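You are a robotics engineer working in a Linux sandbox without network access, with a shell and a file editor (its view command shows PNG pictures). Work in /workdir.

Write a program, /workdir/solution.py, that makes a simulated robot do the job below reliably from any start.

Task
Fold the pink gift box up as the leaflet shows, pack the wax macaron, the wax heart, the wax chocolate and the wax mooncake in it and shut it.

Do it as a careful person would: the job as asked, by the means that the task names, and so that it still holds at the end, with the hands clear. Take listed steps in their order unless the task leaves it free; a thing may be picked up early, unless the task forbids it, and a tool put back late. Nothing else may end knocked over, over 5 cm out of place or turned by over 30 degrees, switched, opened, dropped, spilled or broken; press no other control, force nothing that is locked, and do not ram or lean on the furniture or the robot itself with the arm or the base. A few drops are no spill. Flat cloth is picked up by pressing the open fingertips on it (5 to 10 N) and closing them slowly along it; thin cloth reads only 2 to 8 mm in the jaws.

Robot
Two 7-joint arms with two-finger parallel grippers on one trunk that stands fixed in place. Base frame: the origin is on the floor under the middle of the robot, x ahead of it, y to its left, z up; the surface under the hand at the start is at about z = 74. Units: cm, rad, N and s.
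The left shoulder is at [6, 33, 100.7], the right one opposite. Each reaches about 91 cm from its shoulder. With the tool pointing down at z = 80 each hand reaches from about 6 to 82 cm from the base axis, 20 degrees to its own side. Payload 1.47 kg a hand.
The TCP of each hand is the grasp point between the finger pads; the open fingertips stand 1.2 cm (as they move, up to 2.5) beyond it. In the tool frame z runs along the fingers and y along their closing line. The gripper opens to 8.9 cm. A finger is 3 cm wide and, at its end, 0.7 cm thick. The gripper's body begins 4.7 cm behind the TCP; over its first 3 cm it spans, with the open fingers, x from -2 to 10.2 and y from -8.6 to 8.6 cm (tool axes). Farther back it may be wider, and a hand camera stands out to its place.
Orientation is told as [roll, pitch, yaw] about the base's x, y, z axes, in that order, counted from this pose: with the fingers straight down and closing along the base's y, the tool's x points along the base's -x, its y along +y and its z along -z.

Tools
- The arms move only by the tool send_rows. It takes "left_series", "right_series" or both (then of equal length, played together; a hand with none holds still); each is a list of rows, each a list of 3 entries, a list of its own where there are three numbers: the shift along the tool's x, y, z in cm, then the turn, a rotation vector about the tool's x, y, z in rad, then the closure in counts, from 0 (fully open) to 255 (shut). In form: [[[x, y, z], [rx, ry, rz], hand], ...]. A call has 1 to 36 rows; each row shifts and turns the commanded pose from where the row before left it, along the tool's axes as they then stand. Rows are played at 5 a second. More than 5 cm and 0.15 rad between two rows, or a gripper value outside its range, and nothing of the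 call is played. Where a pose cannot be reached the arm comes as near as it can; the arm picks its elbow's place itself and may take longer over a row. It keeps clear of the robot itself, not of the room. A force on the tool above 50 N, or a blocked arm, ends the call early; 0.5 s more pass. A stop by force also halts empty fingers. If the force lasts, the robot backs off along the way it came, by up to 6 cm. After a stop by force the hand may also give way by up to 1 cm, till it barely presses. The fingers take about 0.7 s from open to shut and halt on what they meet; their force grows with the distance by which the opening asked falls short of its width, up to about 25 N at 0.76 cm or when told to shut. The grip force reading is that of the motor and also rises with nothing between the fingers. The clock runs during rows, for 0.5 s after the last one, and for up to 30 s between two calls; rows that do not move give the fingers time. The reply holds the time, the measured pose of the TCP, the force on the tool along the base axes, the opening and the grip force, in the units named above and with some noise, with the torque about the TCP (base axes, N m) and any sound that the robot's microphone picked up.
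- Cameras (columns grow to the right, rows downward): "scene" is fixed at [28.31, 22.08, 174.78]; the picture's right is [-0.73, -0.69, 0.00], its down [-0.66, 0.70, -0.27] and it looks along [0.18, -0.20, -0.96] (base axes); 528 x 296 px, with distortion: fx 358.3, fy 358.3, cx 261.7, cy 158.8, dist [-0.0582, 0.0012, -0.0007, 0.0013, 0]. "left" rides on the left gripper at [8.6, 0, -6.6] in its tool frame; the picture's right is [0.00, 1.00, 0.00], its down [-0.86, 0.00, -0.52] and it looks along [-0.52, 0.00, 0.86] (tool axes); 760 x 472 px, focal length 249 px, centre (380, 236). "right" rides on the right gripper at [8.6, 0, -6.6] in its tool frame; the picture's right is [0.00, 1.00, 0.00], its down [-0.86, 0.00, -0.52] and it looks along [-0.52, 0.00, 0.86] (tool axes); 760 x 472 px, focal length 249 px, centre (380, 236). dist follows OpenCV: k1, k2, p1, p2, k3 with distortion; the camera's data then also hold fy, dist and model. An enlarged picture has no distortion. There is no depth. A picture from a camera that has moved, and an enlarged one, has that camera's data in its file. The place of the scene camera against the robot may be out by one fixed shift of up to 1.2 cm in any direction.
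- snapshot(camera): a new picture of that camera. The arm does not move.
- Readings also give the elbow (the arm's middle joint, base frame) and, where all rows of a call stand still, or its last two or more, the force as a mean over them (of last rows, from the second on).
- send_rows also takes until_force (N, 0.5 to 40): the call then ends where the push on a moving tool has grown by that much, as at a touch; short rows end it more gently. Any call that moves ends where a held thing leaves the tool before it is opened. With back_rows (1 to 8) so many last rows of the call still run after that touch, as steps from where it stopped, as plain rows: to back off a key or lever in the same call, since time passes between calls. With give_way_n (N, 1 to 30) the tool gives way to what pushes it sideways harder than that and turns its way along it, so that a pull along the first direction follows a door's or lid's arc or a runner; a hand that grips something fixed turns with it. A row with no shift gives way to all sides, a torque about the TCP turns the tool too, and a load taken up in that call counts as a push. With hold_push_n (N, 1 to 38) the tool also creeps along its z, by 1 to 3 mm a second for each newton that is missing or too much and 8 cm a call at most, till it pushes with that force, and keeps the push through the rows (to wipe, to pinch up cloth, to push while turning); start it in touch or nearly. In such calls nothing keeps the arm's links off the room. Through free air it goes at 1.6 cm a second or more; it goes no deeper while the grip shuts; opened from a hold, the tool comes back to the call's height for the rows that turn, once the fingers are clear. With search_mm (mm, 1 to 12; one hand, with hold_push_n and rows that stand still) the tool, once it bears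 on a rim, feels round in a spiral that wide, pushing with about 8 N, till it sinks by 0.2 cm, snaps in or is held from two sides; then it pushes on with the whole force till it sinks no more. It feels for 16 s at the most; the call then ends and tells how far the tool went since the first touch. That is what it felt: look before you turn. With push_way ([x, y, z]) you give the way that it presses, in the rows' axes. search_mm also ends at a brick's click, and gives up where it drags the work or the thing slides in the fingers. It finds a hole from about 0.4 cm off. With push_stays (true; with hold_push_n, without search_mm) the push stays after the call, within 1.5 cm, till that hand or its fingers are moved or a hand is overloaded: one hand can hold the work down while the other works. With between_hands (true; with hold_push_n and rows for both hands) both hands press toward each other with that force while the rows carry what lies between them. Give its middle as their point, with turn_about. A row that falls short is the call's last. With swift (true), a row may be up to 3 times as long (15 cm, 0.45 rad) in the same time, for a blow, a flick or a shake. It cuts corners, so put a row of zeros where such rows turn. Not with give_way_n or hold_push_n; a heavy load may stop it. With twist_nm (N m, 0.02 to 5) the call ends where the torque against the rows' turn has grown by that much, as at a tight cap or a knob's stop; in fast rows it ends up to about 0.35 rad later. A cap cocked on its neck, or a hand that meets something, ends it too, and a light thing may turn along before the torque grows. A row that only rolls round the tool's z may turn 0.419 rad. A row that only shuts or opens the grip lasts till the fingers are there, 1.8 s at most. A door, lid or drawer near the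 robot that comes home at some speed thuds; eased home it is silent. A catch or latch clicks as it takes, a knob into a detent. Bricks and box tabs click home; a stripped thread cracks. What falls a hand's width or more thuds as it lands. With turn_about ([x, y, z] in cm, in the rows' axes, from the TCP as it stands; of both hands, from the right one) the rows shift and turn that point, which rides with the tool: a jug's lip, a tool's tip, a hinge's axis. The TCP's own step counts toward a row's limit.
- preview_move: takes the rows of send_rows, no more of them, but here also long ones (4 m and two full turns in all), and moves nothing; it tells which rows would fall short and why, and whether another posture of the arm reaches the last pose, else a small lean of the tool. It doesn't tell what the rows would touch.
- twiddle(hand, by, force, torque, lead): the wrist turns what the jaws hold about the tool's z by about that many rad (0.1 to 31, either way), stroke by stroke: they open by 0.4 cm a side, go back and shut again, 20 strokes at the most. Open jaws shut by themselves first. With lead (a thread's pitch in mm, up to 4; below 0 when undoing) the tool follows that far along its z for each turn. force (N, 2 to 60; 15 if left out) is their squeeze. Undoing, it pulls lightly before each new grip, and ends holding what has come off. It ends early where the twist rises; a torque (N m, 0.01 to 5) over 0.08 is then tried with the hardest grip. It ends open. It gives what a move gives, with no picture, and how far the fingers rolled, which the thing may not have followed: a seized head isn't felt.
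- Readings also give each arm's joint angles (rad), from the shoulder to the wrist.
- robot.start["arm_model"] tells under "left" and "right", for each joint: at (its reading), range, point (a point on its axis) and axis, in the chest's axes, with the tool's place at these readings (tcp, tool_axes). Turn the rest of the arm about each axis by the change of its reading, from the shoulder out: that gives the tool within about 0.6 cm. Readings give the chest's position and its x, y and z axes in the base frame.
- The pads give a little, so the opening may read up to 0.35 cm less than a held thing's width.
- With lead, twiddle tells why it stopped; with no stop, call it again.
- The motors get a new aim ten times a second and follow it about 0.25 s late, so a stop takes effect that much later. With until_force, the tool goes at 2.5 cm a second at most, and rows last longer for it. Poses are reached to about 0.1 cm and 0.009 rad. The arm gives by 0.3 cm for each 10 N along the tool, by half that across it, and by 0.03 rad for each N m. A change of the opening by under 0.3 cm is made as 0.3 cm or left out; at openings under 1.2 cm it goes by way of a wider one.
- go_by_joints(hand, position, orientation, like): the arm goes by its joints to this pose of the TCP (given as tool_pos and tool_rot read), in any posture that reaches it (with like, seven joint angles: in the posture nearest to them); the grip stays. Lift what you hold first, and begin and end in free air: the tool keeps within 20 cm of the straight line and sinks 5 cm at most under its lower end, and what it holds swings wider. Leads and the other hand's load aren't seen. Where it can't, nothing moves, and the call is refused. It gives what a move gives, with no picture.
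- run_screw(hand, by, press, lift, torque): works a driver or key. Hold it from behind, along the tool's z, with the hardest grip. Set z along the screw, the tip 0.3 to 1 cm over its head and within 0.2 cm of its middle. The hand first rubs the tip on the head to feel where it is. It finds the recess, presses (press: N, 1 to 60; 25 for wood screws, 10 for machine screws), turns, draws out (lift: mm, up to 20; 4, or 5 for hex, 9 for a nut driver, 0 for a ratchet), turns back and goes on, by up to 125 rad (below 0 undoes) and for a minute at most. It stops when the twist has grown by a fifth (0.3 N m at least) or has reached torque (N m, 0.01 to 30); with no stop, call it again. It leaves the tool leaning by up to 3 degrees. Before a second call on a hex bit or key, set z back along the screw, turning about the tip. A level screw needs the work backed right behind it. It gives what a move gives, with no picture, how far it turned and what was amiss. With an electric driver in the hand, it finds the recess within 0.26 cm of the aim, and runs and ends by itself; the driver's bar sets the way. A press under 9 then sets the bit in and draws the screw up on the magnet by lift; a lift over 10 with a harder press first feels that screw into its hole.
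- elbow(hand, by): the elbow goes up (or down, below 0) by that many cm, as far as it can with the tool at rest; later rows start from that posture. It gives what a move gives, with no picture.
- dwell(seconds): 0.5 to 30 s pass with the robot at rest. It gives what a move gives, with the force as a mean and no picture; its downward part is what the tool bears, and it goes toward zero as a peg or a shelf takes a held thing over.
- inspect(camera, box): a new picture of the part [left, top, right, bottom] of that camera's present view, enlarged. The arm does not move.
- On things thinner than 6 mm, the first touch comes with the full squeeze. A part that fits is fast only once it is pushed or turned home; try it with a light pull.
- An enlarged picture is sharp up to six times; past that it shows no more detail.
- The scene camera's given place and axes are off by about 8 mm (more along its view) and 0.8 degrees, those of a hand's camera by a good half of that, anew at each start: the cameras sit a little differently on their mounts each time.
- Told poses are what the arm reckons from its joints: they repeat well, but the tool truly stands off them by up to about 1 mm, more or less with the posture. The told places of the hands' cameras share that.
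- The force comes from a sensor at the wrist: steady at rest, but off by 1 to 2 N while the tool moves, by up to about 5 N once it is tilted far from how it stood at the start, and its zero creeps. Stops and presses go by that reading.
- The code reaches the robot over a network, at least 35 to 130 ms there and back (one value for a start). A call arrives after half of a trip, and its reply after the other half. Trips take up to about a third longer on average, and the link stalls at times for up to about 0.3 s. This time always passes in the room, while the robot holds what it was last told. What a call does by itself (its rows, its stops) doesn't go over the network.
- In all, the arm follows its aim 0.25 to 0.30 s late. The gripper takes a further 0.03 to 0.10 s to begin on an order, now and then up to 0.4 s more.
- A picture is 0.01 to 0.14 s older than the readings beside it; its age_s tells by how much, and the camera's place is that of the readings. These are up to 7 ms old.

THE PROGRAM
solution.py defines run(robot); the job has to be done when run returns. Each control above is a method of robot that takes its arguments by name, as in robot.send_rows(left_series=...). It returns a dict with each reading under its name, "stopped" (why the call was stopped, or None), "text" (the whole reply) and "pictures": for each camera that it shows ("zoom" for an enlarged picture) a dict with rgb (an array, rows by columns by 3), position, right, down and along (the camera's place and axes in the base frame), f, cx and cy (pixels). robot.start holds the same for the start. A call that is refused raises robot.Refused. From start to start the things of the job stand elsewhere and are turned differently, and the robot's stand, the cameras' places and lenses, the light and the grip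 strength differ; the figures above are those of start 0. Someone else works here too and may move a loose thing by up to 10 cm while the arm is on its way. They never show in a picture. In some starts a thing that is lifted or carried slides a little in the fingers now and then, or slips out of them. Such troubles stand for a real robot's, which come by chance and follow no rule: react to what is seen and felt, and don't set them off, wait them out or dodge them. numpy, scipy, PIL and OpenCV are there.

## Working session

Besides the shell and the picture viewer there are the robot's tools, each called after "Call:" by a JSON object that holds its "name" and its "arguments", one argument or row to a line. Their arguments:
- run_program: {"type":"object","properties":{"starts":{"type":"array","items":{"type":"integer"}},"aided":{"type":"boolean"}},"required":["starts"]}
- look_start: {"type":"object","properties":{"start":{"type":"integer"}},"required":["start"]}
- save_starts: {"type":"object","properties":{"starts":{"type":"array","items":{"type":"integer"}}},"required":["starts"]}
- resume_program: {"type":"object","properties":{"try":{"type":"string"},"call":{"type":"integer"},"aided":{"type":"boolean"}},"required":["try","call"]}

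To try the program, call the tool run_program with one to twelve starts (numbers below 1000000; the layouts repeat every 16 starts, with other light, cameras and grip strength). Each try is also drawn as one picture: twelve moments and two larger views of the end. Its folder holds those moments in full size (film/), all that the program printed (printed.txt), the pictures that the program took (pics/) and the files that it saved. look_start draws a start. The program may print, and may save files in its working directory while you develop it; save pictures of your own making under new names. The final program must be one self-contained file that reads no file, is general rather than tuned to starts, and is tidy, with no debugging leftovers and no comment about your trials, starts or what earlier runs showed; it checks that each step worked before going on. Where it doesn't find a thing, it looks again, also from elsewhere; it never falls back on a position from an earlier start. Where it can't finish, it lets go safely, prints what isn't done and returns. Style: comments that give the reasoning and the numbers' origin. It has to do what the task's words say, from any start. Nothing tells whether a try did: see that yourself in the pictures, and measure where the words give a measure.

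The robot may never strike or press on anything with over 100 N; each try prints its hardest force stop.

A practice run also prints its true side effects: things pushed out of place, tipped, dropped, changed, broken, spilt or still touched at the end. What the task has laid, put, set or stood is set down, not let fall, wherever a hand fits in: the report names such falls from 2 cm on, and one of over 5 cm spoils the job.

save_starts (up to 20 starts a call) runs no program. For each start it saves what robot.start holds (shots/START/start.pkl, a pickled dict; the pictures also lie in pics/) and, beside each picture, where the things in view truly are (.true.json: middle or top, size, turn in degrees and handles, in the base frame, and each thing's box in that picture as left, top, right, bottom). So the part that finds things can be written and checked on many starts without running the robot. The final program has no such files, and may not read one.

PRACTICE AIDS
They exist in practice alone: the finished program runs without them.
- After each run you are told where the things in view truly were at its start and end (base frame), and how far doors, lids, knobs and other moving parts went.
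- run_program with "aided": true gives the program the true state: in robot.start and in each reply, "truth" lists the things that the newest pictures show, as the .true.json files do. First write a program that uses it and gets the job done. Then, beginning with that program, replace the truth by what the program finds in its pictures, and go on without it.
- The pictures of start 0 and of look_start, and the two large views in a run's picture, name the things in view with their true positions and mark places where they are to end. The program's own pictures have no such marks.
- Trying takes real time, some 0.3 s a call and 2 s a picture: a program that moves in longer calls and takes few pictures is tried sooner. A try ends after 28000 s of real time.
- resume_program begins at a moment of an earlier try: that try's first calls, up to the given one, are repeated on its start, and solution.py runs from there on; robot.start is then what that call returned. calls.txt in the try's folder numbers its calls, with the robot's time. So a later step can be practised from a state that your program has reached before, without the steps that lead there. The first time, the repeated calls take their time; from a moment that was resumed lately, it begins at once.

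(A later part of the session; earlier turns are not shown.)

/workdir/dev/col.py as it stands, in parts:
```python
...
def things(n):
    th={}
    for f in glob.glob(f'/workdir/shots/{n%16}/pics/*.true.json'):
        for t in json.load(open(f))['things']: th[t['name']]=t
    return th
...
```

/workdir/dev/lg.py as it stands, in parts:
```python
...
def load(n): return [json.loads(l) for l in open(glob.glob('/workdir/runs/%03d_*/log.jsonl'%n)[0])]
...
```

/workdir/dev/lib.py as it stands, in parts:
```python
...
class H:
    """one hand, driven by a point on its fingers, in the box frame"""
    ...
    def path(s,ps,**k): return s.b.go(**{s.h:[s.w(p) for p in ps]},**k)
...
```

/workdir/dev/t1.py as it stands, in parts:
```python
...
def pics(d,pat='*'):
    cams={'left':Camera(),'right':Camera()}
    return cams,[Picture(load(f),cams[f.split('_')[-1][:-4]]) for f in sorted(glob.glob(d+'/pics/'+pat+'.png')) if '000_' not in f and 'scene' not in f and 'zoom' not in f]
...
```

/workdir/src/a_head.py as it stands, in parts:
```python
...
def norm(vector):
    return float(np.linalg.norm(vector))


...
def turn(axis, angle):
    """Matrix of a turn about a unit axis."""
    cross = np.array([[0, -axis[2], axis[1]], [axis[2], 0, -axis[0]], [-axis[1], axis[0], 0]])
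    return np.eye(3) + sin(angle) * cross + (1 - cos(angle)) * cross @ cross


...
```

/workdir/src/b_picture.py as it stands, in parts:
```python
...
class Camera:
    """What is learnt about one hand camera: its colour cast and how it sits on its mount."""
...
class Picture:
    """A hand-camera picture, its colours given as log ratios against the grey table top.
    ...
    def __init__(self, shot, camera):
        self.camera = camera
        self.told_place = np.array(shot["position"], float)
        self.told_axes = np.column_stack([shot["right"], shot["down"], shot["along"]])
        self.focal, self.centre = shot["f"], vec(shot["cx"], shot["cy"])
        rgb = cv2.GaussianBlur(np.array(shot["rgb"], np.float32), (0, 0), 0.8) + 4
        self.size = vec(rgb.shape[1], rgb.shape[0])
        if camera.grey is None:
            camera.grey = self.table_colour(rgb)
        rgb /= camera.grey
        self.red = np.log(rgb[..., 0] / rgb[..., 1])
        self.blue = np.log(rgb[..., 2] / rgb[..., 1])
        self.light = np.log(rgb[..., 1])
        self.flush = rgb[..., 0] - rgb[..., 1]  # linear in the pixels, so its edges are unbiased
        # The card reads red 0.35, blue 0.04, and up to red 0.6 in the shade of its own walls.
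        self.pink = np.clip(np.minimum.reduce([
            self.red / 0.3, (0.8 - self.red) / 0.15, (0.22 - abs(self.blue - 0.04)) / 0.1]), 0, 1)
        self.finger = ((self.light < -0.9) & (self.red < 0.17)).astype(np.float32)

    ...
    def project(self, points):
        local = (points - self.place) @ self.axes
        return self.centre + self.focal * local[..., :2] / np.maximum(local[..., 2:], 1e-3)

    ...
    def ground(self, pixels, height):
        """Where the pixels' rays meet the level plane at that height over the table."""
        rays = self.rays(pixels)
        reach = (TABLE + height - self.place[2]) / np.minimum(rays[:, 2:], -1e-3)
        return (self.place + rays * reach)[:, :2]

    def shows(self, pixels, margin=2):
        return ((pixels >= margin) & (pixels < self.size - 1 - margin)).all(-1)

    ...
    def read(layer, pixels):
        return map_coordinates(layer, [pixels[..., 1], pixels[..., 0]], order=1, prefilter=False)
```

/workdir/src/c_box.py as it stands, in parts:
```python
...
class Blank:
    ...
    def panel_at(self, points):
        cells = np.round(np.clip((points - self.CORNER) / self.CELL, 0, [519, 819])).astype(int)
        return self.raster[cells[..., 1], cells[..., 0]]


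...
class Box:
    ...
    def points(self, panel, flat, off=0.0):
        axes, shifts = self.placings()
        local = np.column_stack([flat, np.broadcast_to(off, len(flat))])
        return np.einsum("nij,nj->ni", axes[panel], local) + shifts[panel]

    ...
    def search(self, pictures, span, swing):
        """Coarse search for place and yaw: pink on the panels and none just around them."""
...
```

```bash
cd /workdir; python3 - <<'E'
import json,glob
for f in sorted(glob.glob('shots/2/pics/*.true.json'))[:1]:
    d=json.load(open(f)); print(d.keys())
    for t in d['things']: print(t)
E
cat runs/062_start2/log.jsonl | tail -3 | cut -c1-2500
```

```text
dict_keys(['time_s', 'things'])
{'name': 'pink gift box', 'centre': [48.9, -6.1, 74.1], 'size': [15.3, 11.8, 0.3], 'yaw': 177.0, 'tilt': 0, 'foot_top_z': [74.0, 74.3], 'box': [175, 133, 285, 239]}
{'name': 'wax macaron', 'centre': [53.3, 21.7, 75.0], 'size': [4.2, 4.1, 2.0], 'yaw': -23.0, 'tilt': 0, 'foot_top_z': [74.0, 76.0], 'box': [412, 207, 441, 235]}
{'name': 'pink gift box inside', 'top': [48.9, -6.3, 74.3], 'size': [12.6, 8.1], 'yaw': 177.0}
{'name': 'wax heart', 'centre': [69.8, 13.6, 74.9], 'size': [4.3, 3.6, 1.8], 'yaw': -86.0, 'tilt': 0, 'foot_top_z': [74.0, 75.8], 'box': [363, 289, 386, 310]}
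{'name': 'wax chocolate', 'centre': [51.3, -37.0, 74.8], 'size': [4.8, 3.2, 1.7], 'yaw': 177.0, 'tilt': 0, 'foot_top_z': [74.0, 75.7], 'box': [5, 192, 59, 226]}
{'name': 'wax mooncake', 'centre': [69.6, -29.9, 74.9], 'size': [4.1, 4.0, 1.9], 'yaw': -21.0, 'tilt': 0, 'foot_top_z': [74.0, 75.9], 'box': [126, 287, 157, 309]}
{'name': 'core pin', 'centre': [47.0, 30.5, 77.3], 'size': [1.5, 1.5, 5.2], 'yaw': -90.0, 'tilt': 0, 'foot_top_z': [74.7, 79.9], 'box': [493, 181, 516, 201]}
{'name': 'pink gift box inner wall', 'centre': [49.5, 6.3, 74.1], 'handles': [[49.6, 7.4, 74.1]], 'moves': 'turns', 'axis': [1.0, -0.05, 0.0], 'pivot': [49.4, 4.4, 74.1], 'now': 0.0, 'shut_open': [90.0, 0.0], 'box': [303, 143, 338, 239]}
{'name': 'pink gift box right lid wing', 'centre': [39.5, -21.1, 74.1], 'handles': [[38.5, -21.9, 74.1]], 'moves': 'turns', 'axis': [0.05, 1.0, 0.0], 'pivot': [40.9, -20.9, 74.1], 'now': 0.0, 'shut_open': [90.0, 0.0], 'box': [58, 105, 141, 136]}
{'name': 'pink gift box wall top', 'centre': [49.4, 4.1, 74.1], 'moves': 'turns', 'axis': [1.0, -0.05, 0.0], 'pivot': [49.4, 3.7, 74.1], 'now': -0.0, 'shut_open': [90.0, 0.0], 'box': [299, 142, 314, 239]}
{'name': 'pink gift box right front ear', 'centre': [39.7, 2.4, 74.1], 'handles': [[40.2, 4.2, 74.1]], 'moves': 'turns', 'axis': [1.0, -0.05, 0.0], 'pivot': [39.5, 0.0, 74.1], 'now': -0.0, 'shut_open': [90.0, 0.0], 'box': [259, 107, 304, 138]}
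{'name': 'pink gift box lid', 'centre': [48.1, -21.3, 74.1], 'moves': 'turns', 'axis': [-1.0, 0.05, 0.0], 'pivot': [48.4, -15.9, 74.1], 'now': -0.0, 'shut_open': [90.0, 0.0], 'box': [59, 131, 185, 232]}
{'name': 'pink gift box front wall', 'centre': [49.3, 1.8, 74.1], 'moves': 'turns', 'axis': [1.0, -0.05, 0.0], 'pivot': [49.2, -0.2, 74.1], 'now': -0.0, 'shut_open': [90.0, 0.0], 'box': [268, 138, 311, 241]}
{'name': 'core pin', 'centre': [47.0, 34.5, 77.3], 'size': [1.5, 1.5, 5.2], 'yaw': -90.0, 'tilt': 0, 'foot_top_z': [74.7, 79.9], 'box': [523, 181, 549, 201]}
{'name': 'pink gift box lid flap', 'centre': [47.7, -28.2, 74.1], 'handles': [[47.7, -29.0, 74.1]], 'moves': 'turns', 'axis': [-1.0, 0.05, 0.0], 'pivot': [47.8, -26.7, 74.1], 'now': 0.0, 'shut_open': [90.0, 0.0], 'box': [42, 136, 114, 226]}
{'name': 'pink gift box right back ear', 'centre': [38.9, -13.4, 74.1], 'handles': [[39.2, -15.0, 74.1]], 'moves': 'turns', 'axis': [-1.0, 0.05, 0.0], 'pivot': [38.9, -11.2, 74.1], 'now': 0.0, 'shut_open': [90.0, 0.0], 'box': [130, 100, 176, 132]}
{"stopped": null, "text": "clock: 554.0\nleft_tool_pos: [51.97, 11.27, 80.88]\nleft_tool_rot: [-0.003, -0.312, -1.568]\nleft_contact_force: [0.2, 0.8, 0.0]\nleft_wrist_torque: [-0.11, 0.06, 0.01]\nleft_width: 0.0\nleft_finger_force: 22.9\nleft_joint angles: [0.283, 0.316, 0.082, 2.173, 0.487, 0.599, 1.536]\nleft_elbow: [19.39, 28.71, 126.9]\nright_tool_pos: [54.02, -4.96, 81.5]\nright_tool_rot: [-0.625, 0.003, -3.135]\nright_contact_force: [-0.5, -0.1, -0.4]\nright_wrist_torque: [0.05, -0.05, -0.03]\nright_width: 4.33\nright_finger_force: 0.1\nright_joint angles: [0.141, 0.431, 0.255, 2.059, 0.897, 0.625, -0.38]\nright_elbow: [22.5, -29.31, 125.21]\nright joints allow a turn about the tool's z of: [3.491, -4.014]\nchest position: [-0.01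, -0.01, 100.7]\nchest axes: [[1.0, 0.0, 0.0], [0.0, 1.0, 0.0], [0.0, 0.0, 1.0]]", "clock": 554.0, "left_tool_pos": [51.97, 11.27, 80.88], "left_tool_rot": [-0.003, -0.312, -1.568], "left_contact_force": [0.2, 0.8, 0.0], "left_wrist_torque": [-0.11, 0.06, 0.01], "left_width": 0.0, "left_finger_force": 22.9, "left_joint angles": [0.283, 0.316, 0.082, 2.173, 0.487, 0.599, 1.536], "left_elbow": [19.39, 28.71, 126.9], "right_tool_pos": [54.02, -4.96, 81.5], "right_tool_rot": [-0.625, 0.003, -3.135], "right_contact_force": [-0.5, -0.1, -0.4], "right_wrist_torque": [0.05, -0.05, -0.03], "right_width": 4.33, "right_finger_force": 0.1, "right_joint angles": [0.141, 0.431, 0.255, 2.059, 0.897, 0.625, -0.38], "right_elbow": [22.5, -29.31, 125.21], "right joints allow a turn about the tool's z of": [3.491, -4.014], "chest position": [-0.01, -0.01, 100.7], "chest axes": [[1.0, 0.0, 0.0], [0.0, 1.0, 0.0], [0.0, 0.0, 1.0]], "truth": [{"name": "pink gift box", "centre": [53.0, 2.4, 74.1], "size": [15.3, 11.8, 0.3], "yaw": -179.0, "tilt": 0, "foot_top_z": [74.0, 74.3]}, {"name": "wax macaron", "centre": [53.3, 21.7, 75.0], "size": [4.2, 4.1, 2.0], "yaw": -23.0, "tilt": 0, "foot_top_z": [74.0, 76.0]}, {"name": "pink gift box inside", "top": [53.0, 2.2, 74.3], "size": [12.6, 8.1], "yaw": -179.0}, {"name": "wax heart", "centre": [69.8, 13.6, 74.9], "size": [4.3, 3.6, 1.8], "yaw": -86.0, "tilt": 0, "foot_top_z": [74.0, 75.8]}, {"name": "wax chocolate", "centre": [51.3, -37.0, 74.8], "size": [4.8, 3.2, 1.7], "yaw": 177.0, "tilt": 0, "foot_top_z": [74.0, 75.7]}, {"name": "wax mooncake", "centre": [69.6, -29.9, 74.9], "size": [4.1, 4.0, 1.9], "yaw": -21.0, "tilt": 0, "foot_top_z": [74.0, 75.9]}, {"name": "pink gift box wall top", "centre": [52.9, 
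{"stopped": null, "text": "taken", "taken": "", "truth": [{"name": "pink gift box", "centre": [53.0, 2.4, 74.1], "size": [15.3, 11.8, 0.3], "yaw": -179.0, "tilt": 0, "foot_top_z": [74.0, 74.3]}, {"name": "wax macaron", "centre": [53.3, 21.7, 75.0], "size": [4.2, 4.1, 2.0], "yaw": -23.0, "tilt": 0, "foot_top_z": [74.0, 76.0]}, {"name": "pink gift box inside", "top": [53.0, 2.2, 74.3], "size": [12.6, 8.1], "yaw": -179.0}, {"name": "wax heart", "centre": [69.8, 13.6, 74.9], "size": [4.3, 3.6, 1.8], "yaw": -86.0, "tilt": 0, "foot_top_z": [74.0, 75.8]}, {"name": "wax chocolate", "centre": [51.3, -37.0, 74.8], "size": [4.8, 3.2, 1.7], "yaw": 177.0, "tilt": 0, "foot_top_z": [74.0, 75.7]}, {"name": "wax mooncake", "centre": [69.6, -29.9, 74.9], "size": [4.1, 4.0, 1.9], "yaw": -21.0, "tilt": 0, "foot_top_z": [74.0, 75.9]}, {"name": "pink gift box wall top", "centre": [52.9, 8.0, 78.1], "moves": "turns", "axis": [1.0, 0.02, 0.0], "pivot": [52.9, 8.3, 78.0], "now": 83.3, "shut_open": [90.0, 0.0]}, {"name": "pink gift box back wall", "centre": [53.1, -3.6, 76.1], "moves": "turns", "axis": [-1.0, -0.02, 0.0], "pivot": [53.1, -3.5, 74.1], "now": 86.8, "shut_open": [90.0, 0.0]}, {"name": "pink gift box front wall", "centre": [52.9, 8.3, 76.1], "moves": "turns", "axis": [1.0, 0.02, 0.0], "pivot": [52.9, 8.3, 74.1], "now": 89.2, "shut_open": [90.0, 0.0]}, {"name": "pink gift box inner wall", "centre": [52.9, 7.6, 76.2], "handles": [[52.9, 7.6, 75.1]], "moves": "turns", "axis": [1.0, 0.02, 0.0], "pivot": [52.9, 7.7, 78.1], "now": 95.6, "shut_open": [90.0, 0.0]}, {"name": "pink gift box lid flap", "centre": [52.9, 7.2, 76.4], "handles": [[52.9, 7.2, 75.7]], "moves": "turns", "axis": [-1.0, -0.02, 0.0], "pivot": [52.9, 7.0, 78.0], "now": 85.6, "shut_open": [90.0, 0.0]}, {"name": "pink gift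 box left back ear", "centre": [58.6, -3.1, 76.1], "handles": [[56.9, -3.2, 75.3]], "moves": "turns", "axis": [-0.02, 0.0, -1.0], "pivot": [60.8, -3.1, 76.2], "now": 89.2, "shut_open": [90.0, 0.0]}, {"name": "pink gift box lid", "centre": [53.0, 1.7, 78.0], "moves": "turns", "axis": [-1.0, -0.02, 0.0], "pivot": [53.1, -3.8, 78.0], "now": 93.6, "shut_open": [90.0, 0.0]}, {"name": "pink gift box left front ear", "centre": [58.2, 8.1, 76.1], "handles": [[56.3, 8.0, 75.3]], "moves": "turns", "axis": [0.02, 0.0, 1.0], "pivot": [60.6, 8.1, 76.2], "now": 89.5, "shut_open": [90.0, 0.0]}, {"name": "pink gift box right back ear", "centre": [47.7, -3.3, 76.1], "handles": [[49.3, -3.3, 75.7]], "moves": 
{"stopped": null, "text": "clock: 574.6\nleft_tool_pos: [51.97, 11.27, 80.88]\nleft_tool_rot: [-0.003, -0.312, -1.568]\nleft_contact_force: [0.1, 0.7, 0.0]\nleft_mean force: [0.07, 0.73, 0.02]\nleft_wrist_torque: [-0.1, 0.04, 0.02]\nleft_width: 0.0\nleft_finger_force: 23.6\nleft_joint angles: [0.283, 0.316, 0.082, 2.173, 0.485, 0.599, 1.536]\nleft_elbow: [19.39, 28.71, 126.9]\nright_tool_pos: [54.06, -4.91, 81.52]\nright_tool_rot: [-0.627, 0.003, -3.133]\nright_contact_force: [-0.3, -0.2, -0.2]\nright_mean force: [-0.23, -0.11, -0.18]\nright_wrist_torque: [0.05, -0.04, -0.01]\nright_width: 4.33\nright_finger_force: 0.0\nright_joint angles: [0.143, 0.431, 0.255, 2.058, 0.895, 0.627, -0.38]\nright_elbow: [22.5, -29.31, 125.21]\nchest position: [-0.01, -0.01, 100.7]\nchest axes: [[1.0, 0.0, 0.0], [0.0, 1.0, 0.0], [0.0, 0.0, 1.0]]", "clock": 574.6, "left_tool_pos": [51.97, 11.27, 80.88], "left_tool_rot": [-0.003, -0.312, -1.568], "left_contact_force": [0.1, 0.7, 0.0], "left_mean force": [0.07, 0.73, 0.02], "left_wrist_torque": [-0.1, 0.04, 0.02], "left_width": 0.0, "left_finger_force": 23.6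, "left_joint angles": [0.283, 0.316, 0.082, 2.173, 0.485, 0.599, 1.536], "left_elbow": [19.39, 28.71, 126.9], "right_tool_pos": [54.06, -4.91, 81.52], "right_tool_rot": [-0.627, 0.003, -3.133], "right_contact_force": [-0.3, -0.2, -0.2], "right_mean force": [-0.23, -0.11, -0.18], "right_wrist_torque": [0.05, -0.04, -0.01], "right_width": 4.33, "right_finger_force": 0.0, "right_joint angles": [0.143, 0.431, 0.255, 2.058, 0.895, 0.627, -0.38], "right_elbow": [22.5, -29.31, 125.21], "chest position": [-0.01, -0.01, 100.7], "chest axes": [[1.0, 0.0, 0.0], [0.0, 1.0, 0.0], [0.0, 0.0, 1.0]], "truth": [{"name": "pink gift box", "centre": [53.0, 2.4, 74.1], "size": [15.3, 11.8, 0.3], "yaw": -179.0, "tilt": 0, "foot_top_z": [74.0, 74.3]}, {"name": "wax macaron", "centre": [53.3, 21.7, 75.0], "size": [4.2, 4.1, 2.0], "yaw": -23.0, "tilt": 0, "foot_top_z": [74.0, 76.0]}, {"name": "pink gift box inside", "top": [53.0, 2.2, 74.3], "size": [12.6, 8.1], "yaw": -179.0}, {"name": "wax heart", "centre": [69.8, 13.6, 74.9], "size": [4.3, 3.6, 1.8], "yaw": -86.0, "tilt": 0, "foot_top_z": [74.0, 75.8]}, {"name": "wax chocolate", "centre": [51.3, -37.0, 74.8], "size": [4.8, 3.2, 1.7], "yaw": 177.0, "tilt": 0, "foot_top_z": [74.0, 75.7]}, {"name": "wax mooncake", "centre": [69.6, -29.9, 74.9], "size": [4.1, 4.0, 1.9], "yaw": -21.0, "tilt": 0, "foot_top_z": [74.0, 75.9]}, {"name": "pink gift box wa
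```

```bash
cd /workdir; python3 - <<'E'
import sys; sys.path.insert(0,'dev')
from col import things
for n in range(16):
    th=things(n)
    b=th['pink gift box']
    print(n,'box',b['centre'][:2],b['yaw'],' '.join('%s %s %d'%(k[:3],th['wax '+k]['centre'][:2],th['wax '+k]['yaw']) if 'wax '+k in th else k+'?' for k in('macaron','heart','chocolate','mooncake')))
    print('     ',{k:v.get('centre',v.get('top'))[:2] for k,v in th.items() if 'wax' not in k and 'pink' not in k})
E
cat dev/maps.py; python3 dev/vis.py 63 '*' 3 0.6
```

```text
0 box [49.5, -2.1] -167.0 mac [52.2, 24.7] -151 hea [64.6, 36.2] 125 cho [62.0, -28.6] 67 moo [43.3, -27.6] -128
      {'core pin': [47.0, 35.5]}
1 box [43.9, -6.8] 168.0 mac [34.3, 20.4] -105 hea [46.1, 23.7] 133 cho [40.8, -44.0] 107 moo [67.7, -29.0] -156
      {'core pin': [37.0, 34.5]}
2 box [48.9, -6.1] 177.0 mac [53.3, 21.7] -23 hea [69.8, 13.6] -86 cho [51.3, -37.0] 177 moo [69.6, -29.9] -21
      {'core pin': [47.0, 34.5]}
3 box [65.9, -15.4] 168.0 mac [55.5, 5.7] -136 hea [74.5, 8.1] 71 cho [53.3, -42.9] 159 moo [75.4, -29.4] -165
      {'core pin': [57.0, 25.5]}
4 box [59.9, -5.9] 150.0 mac [58.1, 17.1] -20 hea [75.4, 27.1] -45 cho [66.9, -28.0] 38 moo [48.8, -35.3] -70
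      {'core pin': [52.0, 39.5]}
5 box [52.0, 1.0] -149.0 mac [66.8, 24.0] -140 hea [44.8, 20.3] -102 cho [65.7, -26.1] 46 moo [54.2, -24.4] 90
      {'core pin': [47.0, 38.5]}
6 box [58.9, 0.7] -180.0 mac [56.9, 24.2] -178 hea [70.4, 27.2] 27 cho [62.6, -31.1] -98 moo [55.1, -28.9] 81
      {'clamp frame': [51.5, 69.5], 'core pin': [52.0, 43.5], 'aluminium mould carrier': [64.0, 69.5]}
7 box [59.1, -0.5] 164.0 mac [56.3, 20.9] 23 hea [69.5, 28.0] -59 cho [58.4, -31.8] 64 moo [75.9, -11.6] 64
      {'core pin': [57.0, 35.5]}
8 box [64.3, 4.9] -171.0 mac [56.9, 24.8] 175 hea [67.6, 28.0] -36 cho [52.8, -19.4] -59 moo [46.1, -16.2] -165
      {'core pin': [52.0, 43.5]}
9 box [46.4, 0.0] -164.0 mac [45.6, 20.5] 79 hea [54.6, 22.4] 20 cho [70.8, -28.1] 135 moo [51.2, -42.5] -19
      {'core pin': [42.0, 38.5], 'brass thumb nut': [52.0, 32.5]}
10 box [55.3, 0.3] -147.0 mac [55.9, 21.9] 170 hea [46.3, 19.3] 171 cho [47.9, -17.9] 169 moo [54.8, -31.8] -98
      {'core pin': [47.0, 34.5]}
11 box [47.4, 8.8] 176.0 mac [38.9, 27.9] 155 hea [59.6, 26.6] 157 cho [47.3, -26.3] 99 moo [56.7, -31.0] -98
      {}
12 box [50.7, 4.9] 162.0 mac [41.5, 26.8] 9 hea [53.2, 25.3] 79 cho [65.7, -35.4] 74 moo [68.8, -28.9] -93
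      {'core pin': [47.0, 35.5]}
13 box [47.9, 1.2] -166.0 mac [37.7, 25.3] 164 hea [53.5, 25.8] 42 cho [50.7, -27.1] -28 moo [64.5, -29.8] -53
      {'core pin': [42.0, 39.5]}
14 box [63.1, 4.4] 160.0 mac [71.9, 28.5] -45 hea [57.0, 25.4] -31 cho [53.9, -22.6] -170 moo [56.1, -28.9] -151
      {'core pin': [52.0, 43.5], 'pin block': [52.0, 41.5], 'brass thumb nut': [62.0, 37.5]}
15 box [50.9, 0.7] -172.0 mac [67.8, 24.8] -24 hea [53.1, 23.1] -122 cho [56.0, -31.1] -4 moo [66.3, -30.9] 6
      {'core pin': [47.0, 34.5]}
import sys; sys.path.insert(0,'/workdir/dev')
from vis import *
import pickle
def projd(c,P):
    d=P-np.array(c['position']); z=d@np.array(c['along']); x=(d@np.array(c['right']))/z; y=(d@np.array(c['down']))/z
    if c.get('dist') is not None:
        k1,k2,p1,p2,k3=c['dist']; r=x*x+y*y; g=1+k1*r+k2*r*r
        x,y=x*g+2*p1*x*y+p2*(r+2*x*x),y*g+p1*(r+2*y*y)+2*p2*x*y
    q=np.stack([c['cx']+c['f']*x,c['cy']+c['f']*y],-1); q[z<0]=-1; return q.astype(np.float32)
ims=[]
S=3.4
for n in range(16):
    s=pickle.load(open(f'shots/{n}/start.pkl','rb'))
    Y,X=np.meshgrid(np.arange(52,-66,-1/S),np.arange(100,22,-1/S)); P=np.stack([X,Y,X*0+74],-1)
    c=s['pictures']['scene']; q=projd(c,P); im=cv2.remap(np.ascontiguousarray(c['rgb'][:,:,::-1]),q[...,0],q[...,1],cv2.INTER_CUBIC)
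    im=np.clip(im*1.4,0,255).astype(np.uint8)
    th={}
    for f in glob.glob(f'shots/{n}/pics/*.true.json'):
        for t in json.load(open(f))['things']: th[t['name']]=t
    px=lambda p:(int((52-p[1])*S),int((100-p[0])*S))
    t=th['pink gift box']; a=np.radians(t['yaw']); R=np.array([[np.cos(a),-np.sin(a)],[np.sin(a),np.cos(a)]])
    half=[(7.15,-14.5),(7.8,-10.5),(10.5,-10.5),(11.6,-8.5),(11.6,8.5),(10.5,10.3),(7.3,10.3),(10.37,13.8),(10.37,19),(7.2,20.6),(5.6,23.8)]
    pl=half+[(-u,v) for u,v in half[::-1]]
    cv2.polylines(im,[np.array([px(R@p+t['centre'][:2]) for p in pl])],True,(255,0,255),1)
    for k,col in(('macaron',(0,255,0)),('heart',(0,0,255)),('chocolate',(0,80,160)),('mooncake',(0,255,255))):
        cv2.circle(im,px(th['wax '+k]['centre']),int(2.2*S),col,2)
    for x in range(30,100,10): cv2.line(im,px((x,52)),px((x,50)),(255,255,0),1)
    for y in range(-60,60,10): cv2.line(im,px((22,y)),px((24+2*(y==0),y)),(255,255,0),1)
    cv2.putText(im,str(n),(8,20),0,.7,(0,255,255),2); ims.append(im)
cv2.imwrite('view/maps.png',np.vstack([np.hstack(ims[i:i+4]) for i in range(0,16,4)]))
```

View /workdir/view/a.png

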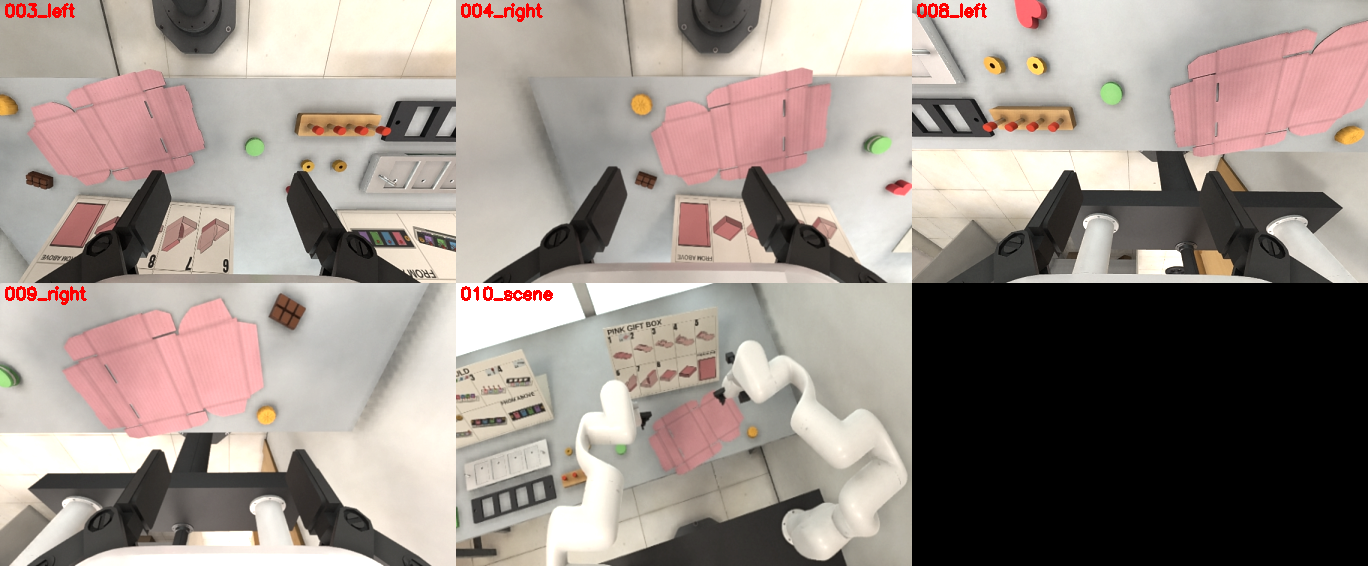

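```bash
cd /workdir; cat > src/d_table.py <<'E'


# ---------------------------------------------------------------------------- the sweets

SIZES = {  # length, width and height, in the order in which the task names them
    "macaron": (4.2, 4.1, 2.0), "heart": (4.3, 3.6, 1.8),
    "chocolate": (4.8, 3.2, 1.7), "mooncake": (4.1, 4.0, 1.9),
}


def wax_mask(name, picture):
    """Pixels in that sweet's colour. The limits lie half way to the table's and the card's."""
    red, blue, light = picture.red, picture.blue, picture.light
    if name == "macaron":  # green: red -0.34, blue -0.45
        return (red < -0.14) & (blue < -0.2)
    if name == "heart":  # red: red 0.93, blue 0.08
        return (red > 0.68) & (blue > -0.25)
    if name == "chocolate":  # brown: red 0.41, blue -0.26, light -1.13
        return (red > 0.22) & (blue < -0.13) & (light < -0.6)
    return (red > 0.12) & (blue < -0.45)  # yellow: red 0.30, blue -0.78


class Sweet:
    """A sweet's outline on the table, as one picture shows it."""

    def __init__(self, name, outline):
        self.name, self.outline, self.height = name, outline, SIZES[name][2]
        centre, sides, angle = cv2.minAreaRect(np.float32(outline))
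        self.centre, self.yaw = vec(*centre), angle + 90 * (sides[1] > sides[0])
        self.misfit = abs(vec(max(sides), min(sides)) - SIZES[name][:2]).max()

    def span(self, angle):
        """Its middle and its width along a direction."""
        reach = (self.outline - self.centre) @ vec(cos(angle), sin(angle))
        return (reach.max() + reach.min()) / 2, reach.max() - reach.min()


def find_sweet(name, pictures):
    """The best sighting of a sweet, or None. Colour, size and a plain surround must agree."""
    best, least = None, np.inf
    for picture in pictures:
        mask = cv2.morphologyEx(np.uint8(wax_mask(name, picture)), cv2.MORPH_OPEN, np.ones((3, 3)))
        mask = cv2.morphologyEx(mask, cv2.MORPH_CLOSE, np.ones((3, 3)))
        for contour in cv2.findContours(mask, cv2.RETR_EXTERNAL, cv2.CHAIN_APPROX_NONE)[0]:
            hull = cv2.convexHull(contour)
            if cv2.contourArea(contour) < max(120, 0.75 * cv2.contourArea(hull)):
                continue
            hull = hull[:, 0].astype(float)
            if not picture.shows(hull, 3).all():
                continue
            # The silhouette spans both the foot and the top, so the outline is what its
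            # shadows on those two levels have in common.
            foot, top = (np.float32(picture.ground(hull, share * SIZES[name][2]))
                         for share in (0.1, 0.9))
            area, outline = cv2.intersectConvexConvex(foot, top)
            if not 6 < area < 25:
                continue
            sweet = Sweet(name, outline[:, 0].astype(float))
            ring = hull.mean(0) + 1.3 * (contour[:, 0] - hull.mean(0))
            plain = picture.read(np.maximum(picture.bare, picture.pink), ring).mean()
            distance = norm(picture.place - vec(*sweet.centre, TABLE))
            doubt = sweet.misfit + distance / 25 + (1 - plain)
            if sweet.misfit < 0.9 and plain > 0.55 and distance < 55 and doubt < least:
                best, least = sweet, doubt
    return best


# ---------------------------------------------------------------------------- the table

class Table:
    """A map of the table top: its near edge, and where it is bare."""

    CELL, CORNER, SHAPE = 0.4, vec(16, -60), (215, 300)

    def __init__(self, pictures, box, sweets):
        self.points = self.CORNER + self.CELL * np.moveaxis(np.indices(self.SHAPE), 0, -1)
        level = np.dstack([self.points, np.full(self.SHAPE, TABLE)])
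        bare, floor = np.zeros(self.SHAPE, bool), np.zeros(self.SHAPE)
        for picture in pictures:
            pixels = picture.project(level)
            bare |= picture.read(picture.bare, pixels) > 0.5
        self.bare = bare

    def cells(self, points):
        cells = np.round((points[..., :2] - self.CORNER) / self.CELL).astype(int)
        return np.clip(cells, 0, np.array(self.SHAPE) - 1)
E
python3 - <<'E'
import re
s=open('/workdir/src/b_picture.py').read()
s=s.replace("""        self.finger = ((self.light""","""        # The table's colour keeps within 0.01 of its mean; floor and paper are 0.1 or more off.
        self.bare = ((np.hypot(self.red, self.blue) < 0.055) & (self.light > -0.9)).astype(np.float32)
        self.finger = ((self.light""")
open('/workdir/src/b_picture.py','w').write(s)
E
cat > dev/t4.py <<'E'
from t1 import *
ims=[]
for d in sorted(glob.glob('/workdir/runs/063_*')):
    n=int(d.split('start')[1]); th=things(n); cams,P=pics(d); t0=time.time()
    b=Box(55,0,180); b.search(P,16,48); b.fit(P,reach=1.5); b.fit(P,cameras=cams.values()); b.fit(P,cameras=cams.values(),reach=.4)
    S={}
    for k in SIZES:
        t=th['wax '+k]; out=[]
        for p in P:
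            s=find_sweet(k,[p])
            out.append('   -   ' if s is None else '%s m%.1f%s'%(s.centre-t['centre'][:2],s.misfit,' y%d'%((s.yaw-t['yaw']+90)%180-90) if k=='chocolate' else ''))
        print(n,k[:4],*out); S[k]=find_sweet(k,P)
    T=Table(P,b,S); ims.append(np.uint8(T.bare[::-1,::-1])*200)
cv2.imwrite('/workdir/view/a.png',np.vstack([np.hstack(ims[:4]),np.hstack(ims[4:])]))
E
cd dev; python3 t4.py
```

```text
16 maca [0.08 0.09] m0.4    -    [0.14 0.08] m0.2    -   
16 hear    -       -       -       -   
16 choc    -    [-0.01 -0.04] m0.5 y0    -    [0.07 0.01] m0.4 y0
16 moon    -    [ 0.05 -0.03] m0.5    -    [ 0.17 -0.03] m0.5
17 maca [-0.05  0.04] m0.1    -    [-0.15  0.08] m0.4    -   
17 hear [-0.52 -0.36] m0.8 [-0.5 -0.1] m0.6    -    [-0.51 -0.2 ] m0.5
17 choc    -    [0.12 0.12] m0.3 y0    -    [0.27 0.1 ] m0.4 y0
17 moon    -    [0.18 0.1 ] m0.6    -       -   
19 maca [0.01 0.03] m0.3 [0.04 0.27] m0.8 [ 0.   -0.03] m0.2 [-0.02 -0.04] m0.3
19 hear    -       -       -       -   
19 choc    -    [-0.07 -0.1 ] m0.4 y0    -    [-0.04 -0.09] m0.3 y0
19 moon    -       -       -       -   
22 maca [-0.01  0.11] m0.5    -    [-0.08  0.09] m0.1    -   
22 hear    -       -       -       -   
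22 choc    -    [-0.27 -0.03] m0.6 y0    -    [-0.25  0.01] m0.3 y0
22 moon    -    [-0.21  0.16] m0.5    -    [-0.17  0.09] m0.4
24 maca [0.16 0.02] m0.4    -    [ 0.03 -0.03] m0.1    -   
24 hear    -       -       -       -   
24 choc [0.07 0.21] m0.4 y0 [-0.01  0.19] m0.6 y0 [0.11 0.13] m0.3 y0 [0.06 0.16] m0.4 y0
24 moon [-0.05  0.2 ] m0.5 [-0.03  0.1 ] m0.4 [0.04 0.05] m0.5 [0.06 0.09] m0.6
26 maca [0.1 0. ] m0.4    -    [ 0.04 -0.02] m0.1    -   
26 hear [-0.08 -0.63] m0.8 [-0.07 -0.45] m0.6    -    [-0.12 -0.4 ] m0.7
26 choc [-0.09  0.13] m0.7 y0 [-0.12  0.05] m0.4 y0 [ 0.02 -0.09] m0.5 y0 [-0.02  0.02] m0.5 y0
26 moon    -    [-0.14  0.04] m0.5    -    [-0.06  0.04] m0.4
28 maca [ 0.12 -0.05] m0.2    -    [0.19 0.02] m0.4    -   
28 hear [-0.51  0.07] m0.8    -    [-0.53  0.06] m0.8    -   
28 choc    -       -       -       -   
28 moon    -    [-0.05 -0.09] m0.8    -       -   
30 maca    -       -       -       -   
30 hear    -       -    [0.35 0.8 ] m0.8    -   
30 choc [0.09 0.05] m0.5 y0 [0.09 0.05] m0.4 y0    -    [0.16 0.05] m0.4 y0
30 moon    -    [0.1  0.01] m0.5    -    [0.15 0.06] m0.3
```

View /workdir/view/a.png

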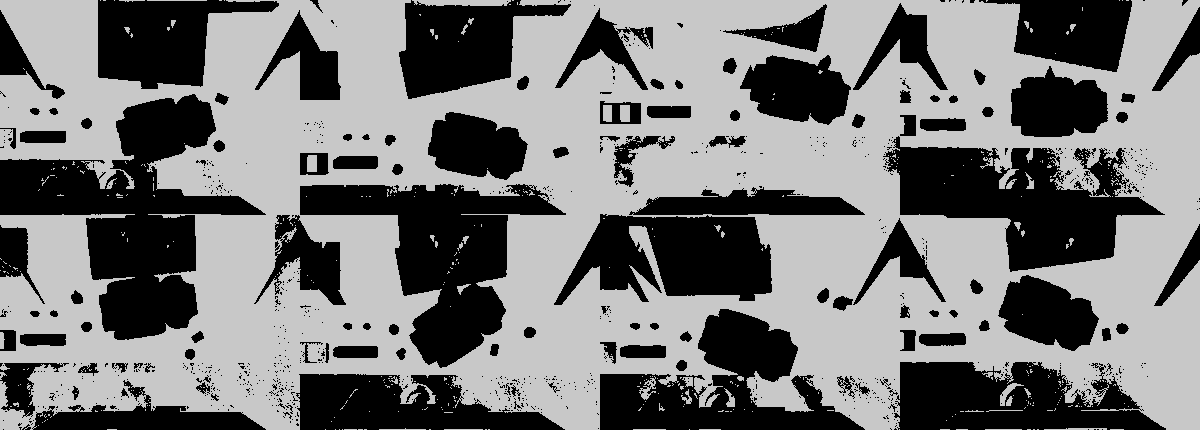

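```bash
cd /workdir; cat > dev/t5.py <<'E'
from t1 import *
E=[38,28,38,48,43,38,43,48,43,33,38,33,38,33,43,38]
def edge(P):
    xs=np.arange(20,60,.25); x,y=np.meshgrid(xs,np.arange(-40,40,.5),indexing='ij'); pts=np.dstack([x,y,x*0+TABLE])
    tot=0
    for p in P:
        q=p.project(pts); ok=p.shows(q)&(p.read(p.pink,q)<.5)&(p.read(p.finger,q)<.5)
        w=p.read(p.red,q)-p.read(p.blue,q); bare=p.read(p.bare,q)
        st=np.clip(w[:-4]-w[4:],-.05,.05)*ok[:-4]*ok[4:]*bare[4:]
        tot=tot+st.sum(1)
    i=tot.argmax(); t2=tot.copy(); t2[max(0,i-6):i+7]=0
    return xs[2:-2][i],tot[i].round(1),xs[2:-2][t2.argmax()],t2.max().round(1)
for d in sorted(glob.glob('/workdir/runs/063_*')):
    n=int(d.split('start')[1]); cams,P=pics(d); print(n,E[n%16],edge(P))
    b=Box(55,0,180); b.search(P,16,48); b.fit(P,reach=1.5); b.fit(P,cameras=cams.values())
    print('   ',{k[:3]:[tuple(np.round(sorted(cv2.minAreaRect(np.float32(s.outline))[1]),1).tolist()) for p in P for s in [find_sweet(k,[p])] if s] for k in SIZES})
for n in range(16):
    cams={'left':Camera(),'right':Camera()}
    P=[Picture(load(f'/workdir/shots/{n}/pics/000_{h}.png'),cams[h]) for h in cams]; print(n,E[n],edge(P))
E
cd dev; python3 t5.py; grep -h "as much as was asked" ../runs/06[02]*/log.jsonl | head -1 | cut -c1-400
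```

```text
16 38 (np.float64(37.75), np.float32(10.9), np.float64(39.5), np.float32(5.5))
    {'mac': [(3.7, 4.0), (3.9, 4.0)], 'hea': [], 'cho': [(2.7, 4.3), (2.9, 4.4)], 'moo': [(3.5, 3.7), (3.5, 3.6)]}
17 28 (np.float64(28.25), np.float32(21.4), np.float64(39.5), np.float32(2.9))
    {'mac': [(4.1, 4.1), (3.7, 3.8)], 'hea': [(3.3, 3.5), (3.3, 3.7), (3.4, 3.8)], 'cho': [(2.9, 4.6), (3.0, 4.4)], 'moo': [(3.4, 3.5)]}
19 48 (np.float64(48.0), np.float32(15.3), np.float64(46.25), np.float32(5.1))
    {'mac': [(3.8, 3.9), (3.3, 3.8), (3.9, 4.0), (3.8, 3.9)], 'hea': [], 'cho': [(2.8, 4.4), (2.9, 4.5)], 'moo': []}
22 43 (np.float64(42.25), np.float32(13.6), np.float64(44.0), np.float32(10.2))
    {'mac': [(3.6, 3.9), (4.0, 4.1)], 'hea': [], 'cho': [(2.7, 4.2), (2.9, 4.5)], 'moo': [(3.6, 3.6), (3.7, 3.7)]}
24 43 (np.float64(43.0), np.float32(24.9), np.float64(55.5), np.float32(2.3))
    {'mac': [(3.7, 3.9), (4.0, 4.1)], 'hea': [], 'cho': [(2.8, 4.5), (2.6, 4.3), (2.9, 4.5), (2.8, 4.4)], 'moo': [(3.5, 3.7), (3.6, 3.7), (3.5, 3.6), (3.4, 3.7)]}
26 38 (np.float64(38.0), np.float32(25.1), np.float64(50.25), np.float32(4.2))
    {'mac': [(3.7, 3.9), (4.1, 4.1)], 'hea': [(3.3, 3.5), (3.5, 3.7), (3.5, 3.6)], 'cho': [(2.7, 4.1), (2.9, 4.4), (2.7, 4.3), (2.9, 4.3)], 'moo': [(3.6, 3.6), (3.7, 3.7)]}
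28 38 (np.float64(38.25), np.float32(14.8), np.float64(56.0), np.float32(1.0))
    {'mac': [(4.0, 4.0), (3.7, 3.8)], 'hea': [(3.3, 3.5), (3.3, 3.5)], 'cho': [], 'moo': [(3.2, 3.5)]}
30 43 (np.float64(43.0), np.float32(20.4), np.float64(59.25), np.float32(1.6))
    {'mac': [], 'hea': [(3.3, 3.4), (3.4, 3.5)], 'cho': [(2.9, 4.3), (2.8, 4.4), (2.9, 4.4)], 'moo': [(3.5, 3.6), (3.7, 3.8)]}
0 38 (np.float64(37.25), np.float32(11.5), np.float64(45.5), np.float32(1.0))
1 28 (np.float64(28.25), np.float32(5.7), np.float64(39.75), np.float32(1.2))
2 38 (np.float64(37.5), np.float32(8.4), np.float64(58.25), np.float32(1.6))
3 48 (np.float64(47.5), np.float32(11.4), np.float64(39.75), np.float32(0.8))
4 43 (np.float64(43.75), np.float32(12.6), np.float64(56.5), np.float32(1.2))
5 38 (np.float64(38.25), np.float32(13.8), np.float64(51.0), np.float32(2.2))
6 43 (np.float64(42.75), np.float32(8.9), np.float64(56.0), np.float32(1.0))
7 48 (np.float64(47.25), np.float32(9.1), np.float64(59.25), np.float32(0.8))
8 43 (np.float64(43.0), np.float32(14.0), np.float64(55.0), np.float32(1.2))
9 33 (np.float64(34.0), np.float32(10.7), np.float64(46.0), np.float32(1.4))
10 38 (np.float64(37.75), np.float32(14.4), np.float64(50.25), np.float32(2.5))
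11 33 (np.float64(33.0), np.float32(7.6), np.float64(31.25), np.float32(1.3))
12 38 (np.float64(37.5), np.float32(10.0), np.float64(49.5), np.float32(1.0))
13 33 (np.float64(32.25), np.float32(10.6), np.float64(53.0), np.float32(1.1))
14 43 (np.float64(42.75), np.float32(12.7), np.float64(59.0), np.float32(1.4))
15 38 (np.float64(37.5), np.float32(13.5), np.float64(50.0), np.float32(2.2))
{"stopped": "stopped in row 10 (right hand): the force on the tool changed by as much as was asked; the commanded pose now lies on the row's line, as far along as the tool got", "text": "clock: 271.0\nleft_tool_pos: [55.96, 0.93, 78.42]\nleft_tool_rot: [-0.002, -0.138, 3.14]\nleft_contact_force: [0.1, 0.6, 0.3]\nleft_wrist_torque: [-0.1, 0.03, 0.0]\nleft_width: 1.6\nleft_finger_force: 3.2\nleft_jo
```

```bash
cd /workdir; python3 - <<'E'
s=open('src/d_table.py').read()
s=s[:s.index('class Table:')]
s=s.replace('''SIZES = {  # length, width and height, in the order in which the task names them
    "macaron": (4.2, 4.1, 2.0), "heart": (4.3, 3.6, 1.8),''','''SIZES = {  # sides of the smallest rectangle round each, and its height; in the task's order
    "macaron": (4.2, 4.1, 2.0), "heart": (3.9, 3.7, 1.8),''')
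s=s.replace('''        mask = cv2.morphologyEx(mask, cv2.MORPH_CLOSE, np.ones((3, 3)))
''','''        mask = cv2.dilate(mask, np.ones((3, 3)))  # the blurred rim belongs to the sweet too
''')
s=s.replace('''        centre, sides, angle = cv2.minAreaRect(np.float32(outline))
        self.centre, self.yaw = vec(*centre), angle + 90 * (sides[1] > sides[0])
''','''        _, sides, angle = cv2.minAreaRect(np.float32(outline))
        moments = cv2.moments(np.float32(outline))
        self.centre = vec(moments["m10"], moments["m01"]) / moments["m00"]
        self.yaw = angle + 90 * (sides[1] > sides[0])
''')
s=s.replace('''    def span(self, angle):
        """Its middle and its width along a direction."""
        reach = (self.outline - self.centre) @ vec(cos(angle), sin(angle))
        return (reach.max() + reach.min()) / 2, reach.max() - reach.min()
''','''    def width(self, angle):
        return np.ptp(self.outline @ vec(cos(angle), sin(angle)))

    def middle(self, angle):
        """The middle of its extent along and across a direction."""
        axes = turn(Z, angle)[:2, :2]
        extent = self.outline @ axes
        return axes @ (extent.max(0) + extent.min(0)) / 2
''')
s=s.replace('sweet.misfit < 0.9','sweet.misfit < 0.75')
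s+='''def disc(radius):
    size = 2 * round(radius / Table.CELL) + 1
    return cv2.getStructuringElement(cv2.MORPH_ELLIPSE, (size, size))


class Table:
    """A map of the table top: its near edge, and how high the things that stand on it reach."""

    CELL, CORNER, SHAPE = 0.4, vec(16, -60), (200, 300)

    def __init__(self, pictures, box, sweets):
        self.points = self.CORNER + self.CELL * np.moveaxis(np.indices(self.SHAPE), 0, -1)
        self.edge = self.near_edge(pictures)
        self.on_top = self.points[..., 0] > self.edge + 1
        # Space is empty wherever some picture sees bare table through it. The box and the
        # sweets are left out, since they move.
        outlines = [box.points(BLANK.panel, BLANK.point)] + [s.outline for s in sweets]
        known = cv2.dilate(np.max([self.covered(o) for o in outlines], 0), disc(1.2))
        filled = self.on_top & (known == 0)
        self.clutter = np.zeros(self.SHAPE, np.float32)
        views = [(p, cv2.erode(p.bare, np.ones((3, 3)))) for p in pictures]
        for height in np.arange(0, 26, 0.5):
            points = np.column_stack([self.points[filled], np.full(filled.sum(), TABLE + height)])
            filled[filled] = np.max([p.read(bare, p.project(points)) for p, bare in views], 0) < 0.5
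            if height == 0:  # specks of grain and slivers along outlines are no things
                filled = cv2.morphologyEx(np.uint8(filled), cv2.MORPH_OPEN, disc(0.8)) > 0
            self.clutter += 0.5 * filled

    @staticmethod
    def near_edge(pictures):
        """The x at which the warm-coloured floor gives way to the grey top."""
        xs = np.arange(20, 60, 0.25)
        points = np.stack(np.meshgrid(xs, np.arange(-40, 40, 0.5), TABLE, indexing="ij"), -1)
        steps = 0
        for picture in pictures:
            pixels = picture.project(points[:, :, 0])
            warmth = picture.read(picture.red - picture.blue, pixels)
            clear = picture.shows(pixels) & (picture.read(picture.pink + picture.finger, pixels) < 0.5)
            step = np.clip(warmth[:-4] - warmth[4:], -0.05, 0.05) * clear[:-4]
            steps = steps + (step * picture.read(picture.bare, pixels[4:])).sum(1)
        return xs[2:-2][np.argmax(steps)]

    def cells(self, points):
        cells = np.round((points[..., :2] - self.CORNER) / self.CELL).astype(np.int32)
        return np.clip(cells, 0, np.array(self.SHAPE, np.int32) - 1)

    def read(self, layer, points):
        return layer[tuple(np.moveaxis(self.cells(points), -1, 0))]

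    def covered(self, points):
        """Mask of the cells inside the convex hull of the points."""
        hull = cv2.convexHull(np.ascontiguousarray(self.cells(points)[:, ::-1]))
        return cv2.fillConvexPoly(np.zeros(self.SHAPE, np.uint8), hull, 1)

    def heights(self, box, sweets):
        """How high things reach in each cell, with the box and these sweets put in."""
        heights = self.clutter.copy()
        for sweet in sweets:
            heights = np.maximum(heights, self.covered(sweet.outline) * np.float32(sweet.height + 0.3))
        flat = np.mgrid[-12:12:0.25, -15:24:0.25].reshape(2, -1).T
        flat = flat[BLANK.panel_at(flat) >= 0]
        card = box.points(BLANK.panel_at(flat), flat)
        np.maximum.at(heights, tuple(self.cells(card).T), card[:, 2] + HALF - TABLE)
        return heights
'''
open('src/d_table.py','w').write(s)
E
cat > dev/t4.py <<'E'
from t1 import *
ims=[]
for d in sorted(glob.glob('/workdir/runs/%s_*'%(sys.argv[1] if len(sys.argv)>1 else '063'))):
    n=int(d.split('start')[1]); th=things(n); cams,P=pics(d); P=P[:4]
    b=Box(55,0,180); b.search(P,16,48); b.fit(P,reach=1.5); b.fit(P,cameras=cams.values()); b.fit(P,cameras=cams.values(),reach=.4)
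    S={}; out=[]
    for k in SIZES:
        t=th['wax '+k]; s=find_sweet(k,P)
        out.append('   -   ' if s is None else '%s m%.1f'%(s.centre-t['centre'][:2],s.misfit))
        if s: S[k]=s
    t0=time.time(); T=Table(P,b,S.values()); H=T.heights(b,S.values()); print(n,T.edge,*out,'%.1f'%(time.time()-t0))
    ims.append(cv2.applyColorMap(np.uint8(np.sqrt(H[::-1,::-1]/26)*255),cv2.COLORMAP_TURBO))
    print('    pin',H[T.read(np.arange(H.size).reshape(H.shape),np.array([T.edge+9,0]))//300-6:,:][:12,215:].max(),'nut',H[T.read(np.arange(H.size).reshape(H.shape),np.array([T.edge+19,0]))//300-6:,:][:12,225:255].max())
while len(ims)%4: ims.append(ims[0]*0)
cv2.imwrite('/workdir/view/a.png',np.vstack([np.hstack(ims[i:i+4]) for i in range(0,len(ims),4)]))
E
cd dev; python3 t4.py
```

```text
16 38.0 [0.13 0.06] m0.1    -    [0.07 0.01] m0.2 [ 0.06 -0.  ] m0.2 0.1
    pin 9.0 nut 5.0
17 28.25 [-0.04  0.06] m0.2 [-0.31 -0.16] m0.2 [0.12 0.15] m0.1 [0.15 0.1 ] m0.2 0.1
    pin 19.5 nut 5.5
19 47.75 [-0.01 -0.03] m0.1 [-0.26  0.02] m0.1 [-0.05 -0.07] m0.1 [-0.02 -0.16] m0.2 0.1
    pin 18.0 nut 26.0
22 42.75 [-0.08  0.05] m0.1 [-0.16  0.37] m0.2 [-0.26  0.01] m0.1 [-0.19  0.11] m0.1 0.1
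    pin 9.5 nut 5.5
24 43.0 [ 0.01 -0.02] m0.1 [0.35 0.46] m0.2 [0.05 0.16] m0.1 [-0.03  0.12] m0.2 0.1
    pin 9.5 nut 5.0
26 38.0 [ 0.06 -0.01] m0.1 [-0.11 -0.28] m0.2 [-0.11  0.06] m0.1 [-0.07  0.05] m0.1 0.1
    pin 9.5 nut 5.5
28 38.0 [ 0.11 -0.05] m0.1 [-0.24  0.  ] m0.1    -    [-0.09 -0.09] m0.4 0.1
    pin 9.5 nut 5.5
30 43.25    -    [0.19 0.51] m0.2 [0.13 0.04] m0.2 [0.16 0.06] m0.1 0.1
    pin 9.5 nut 5.5
```

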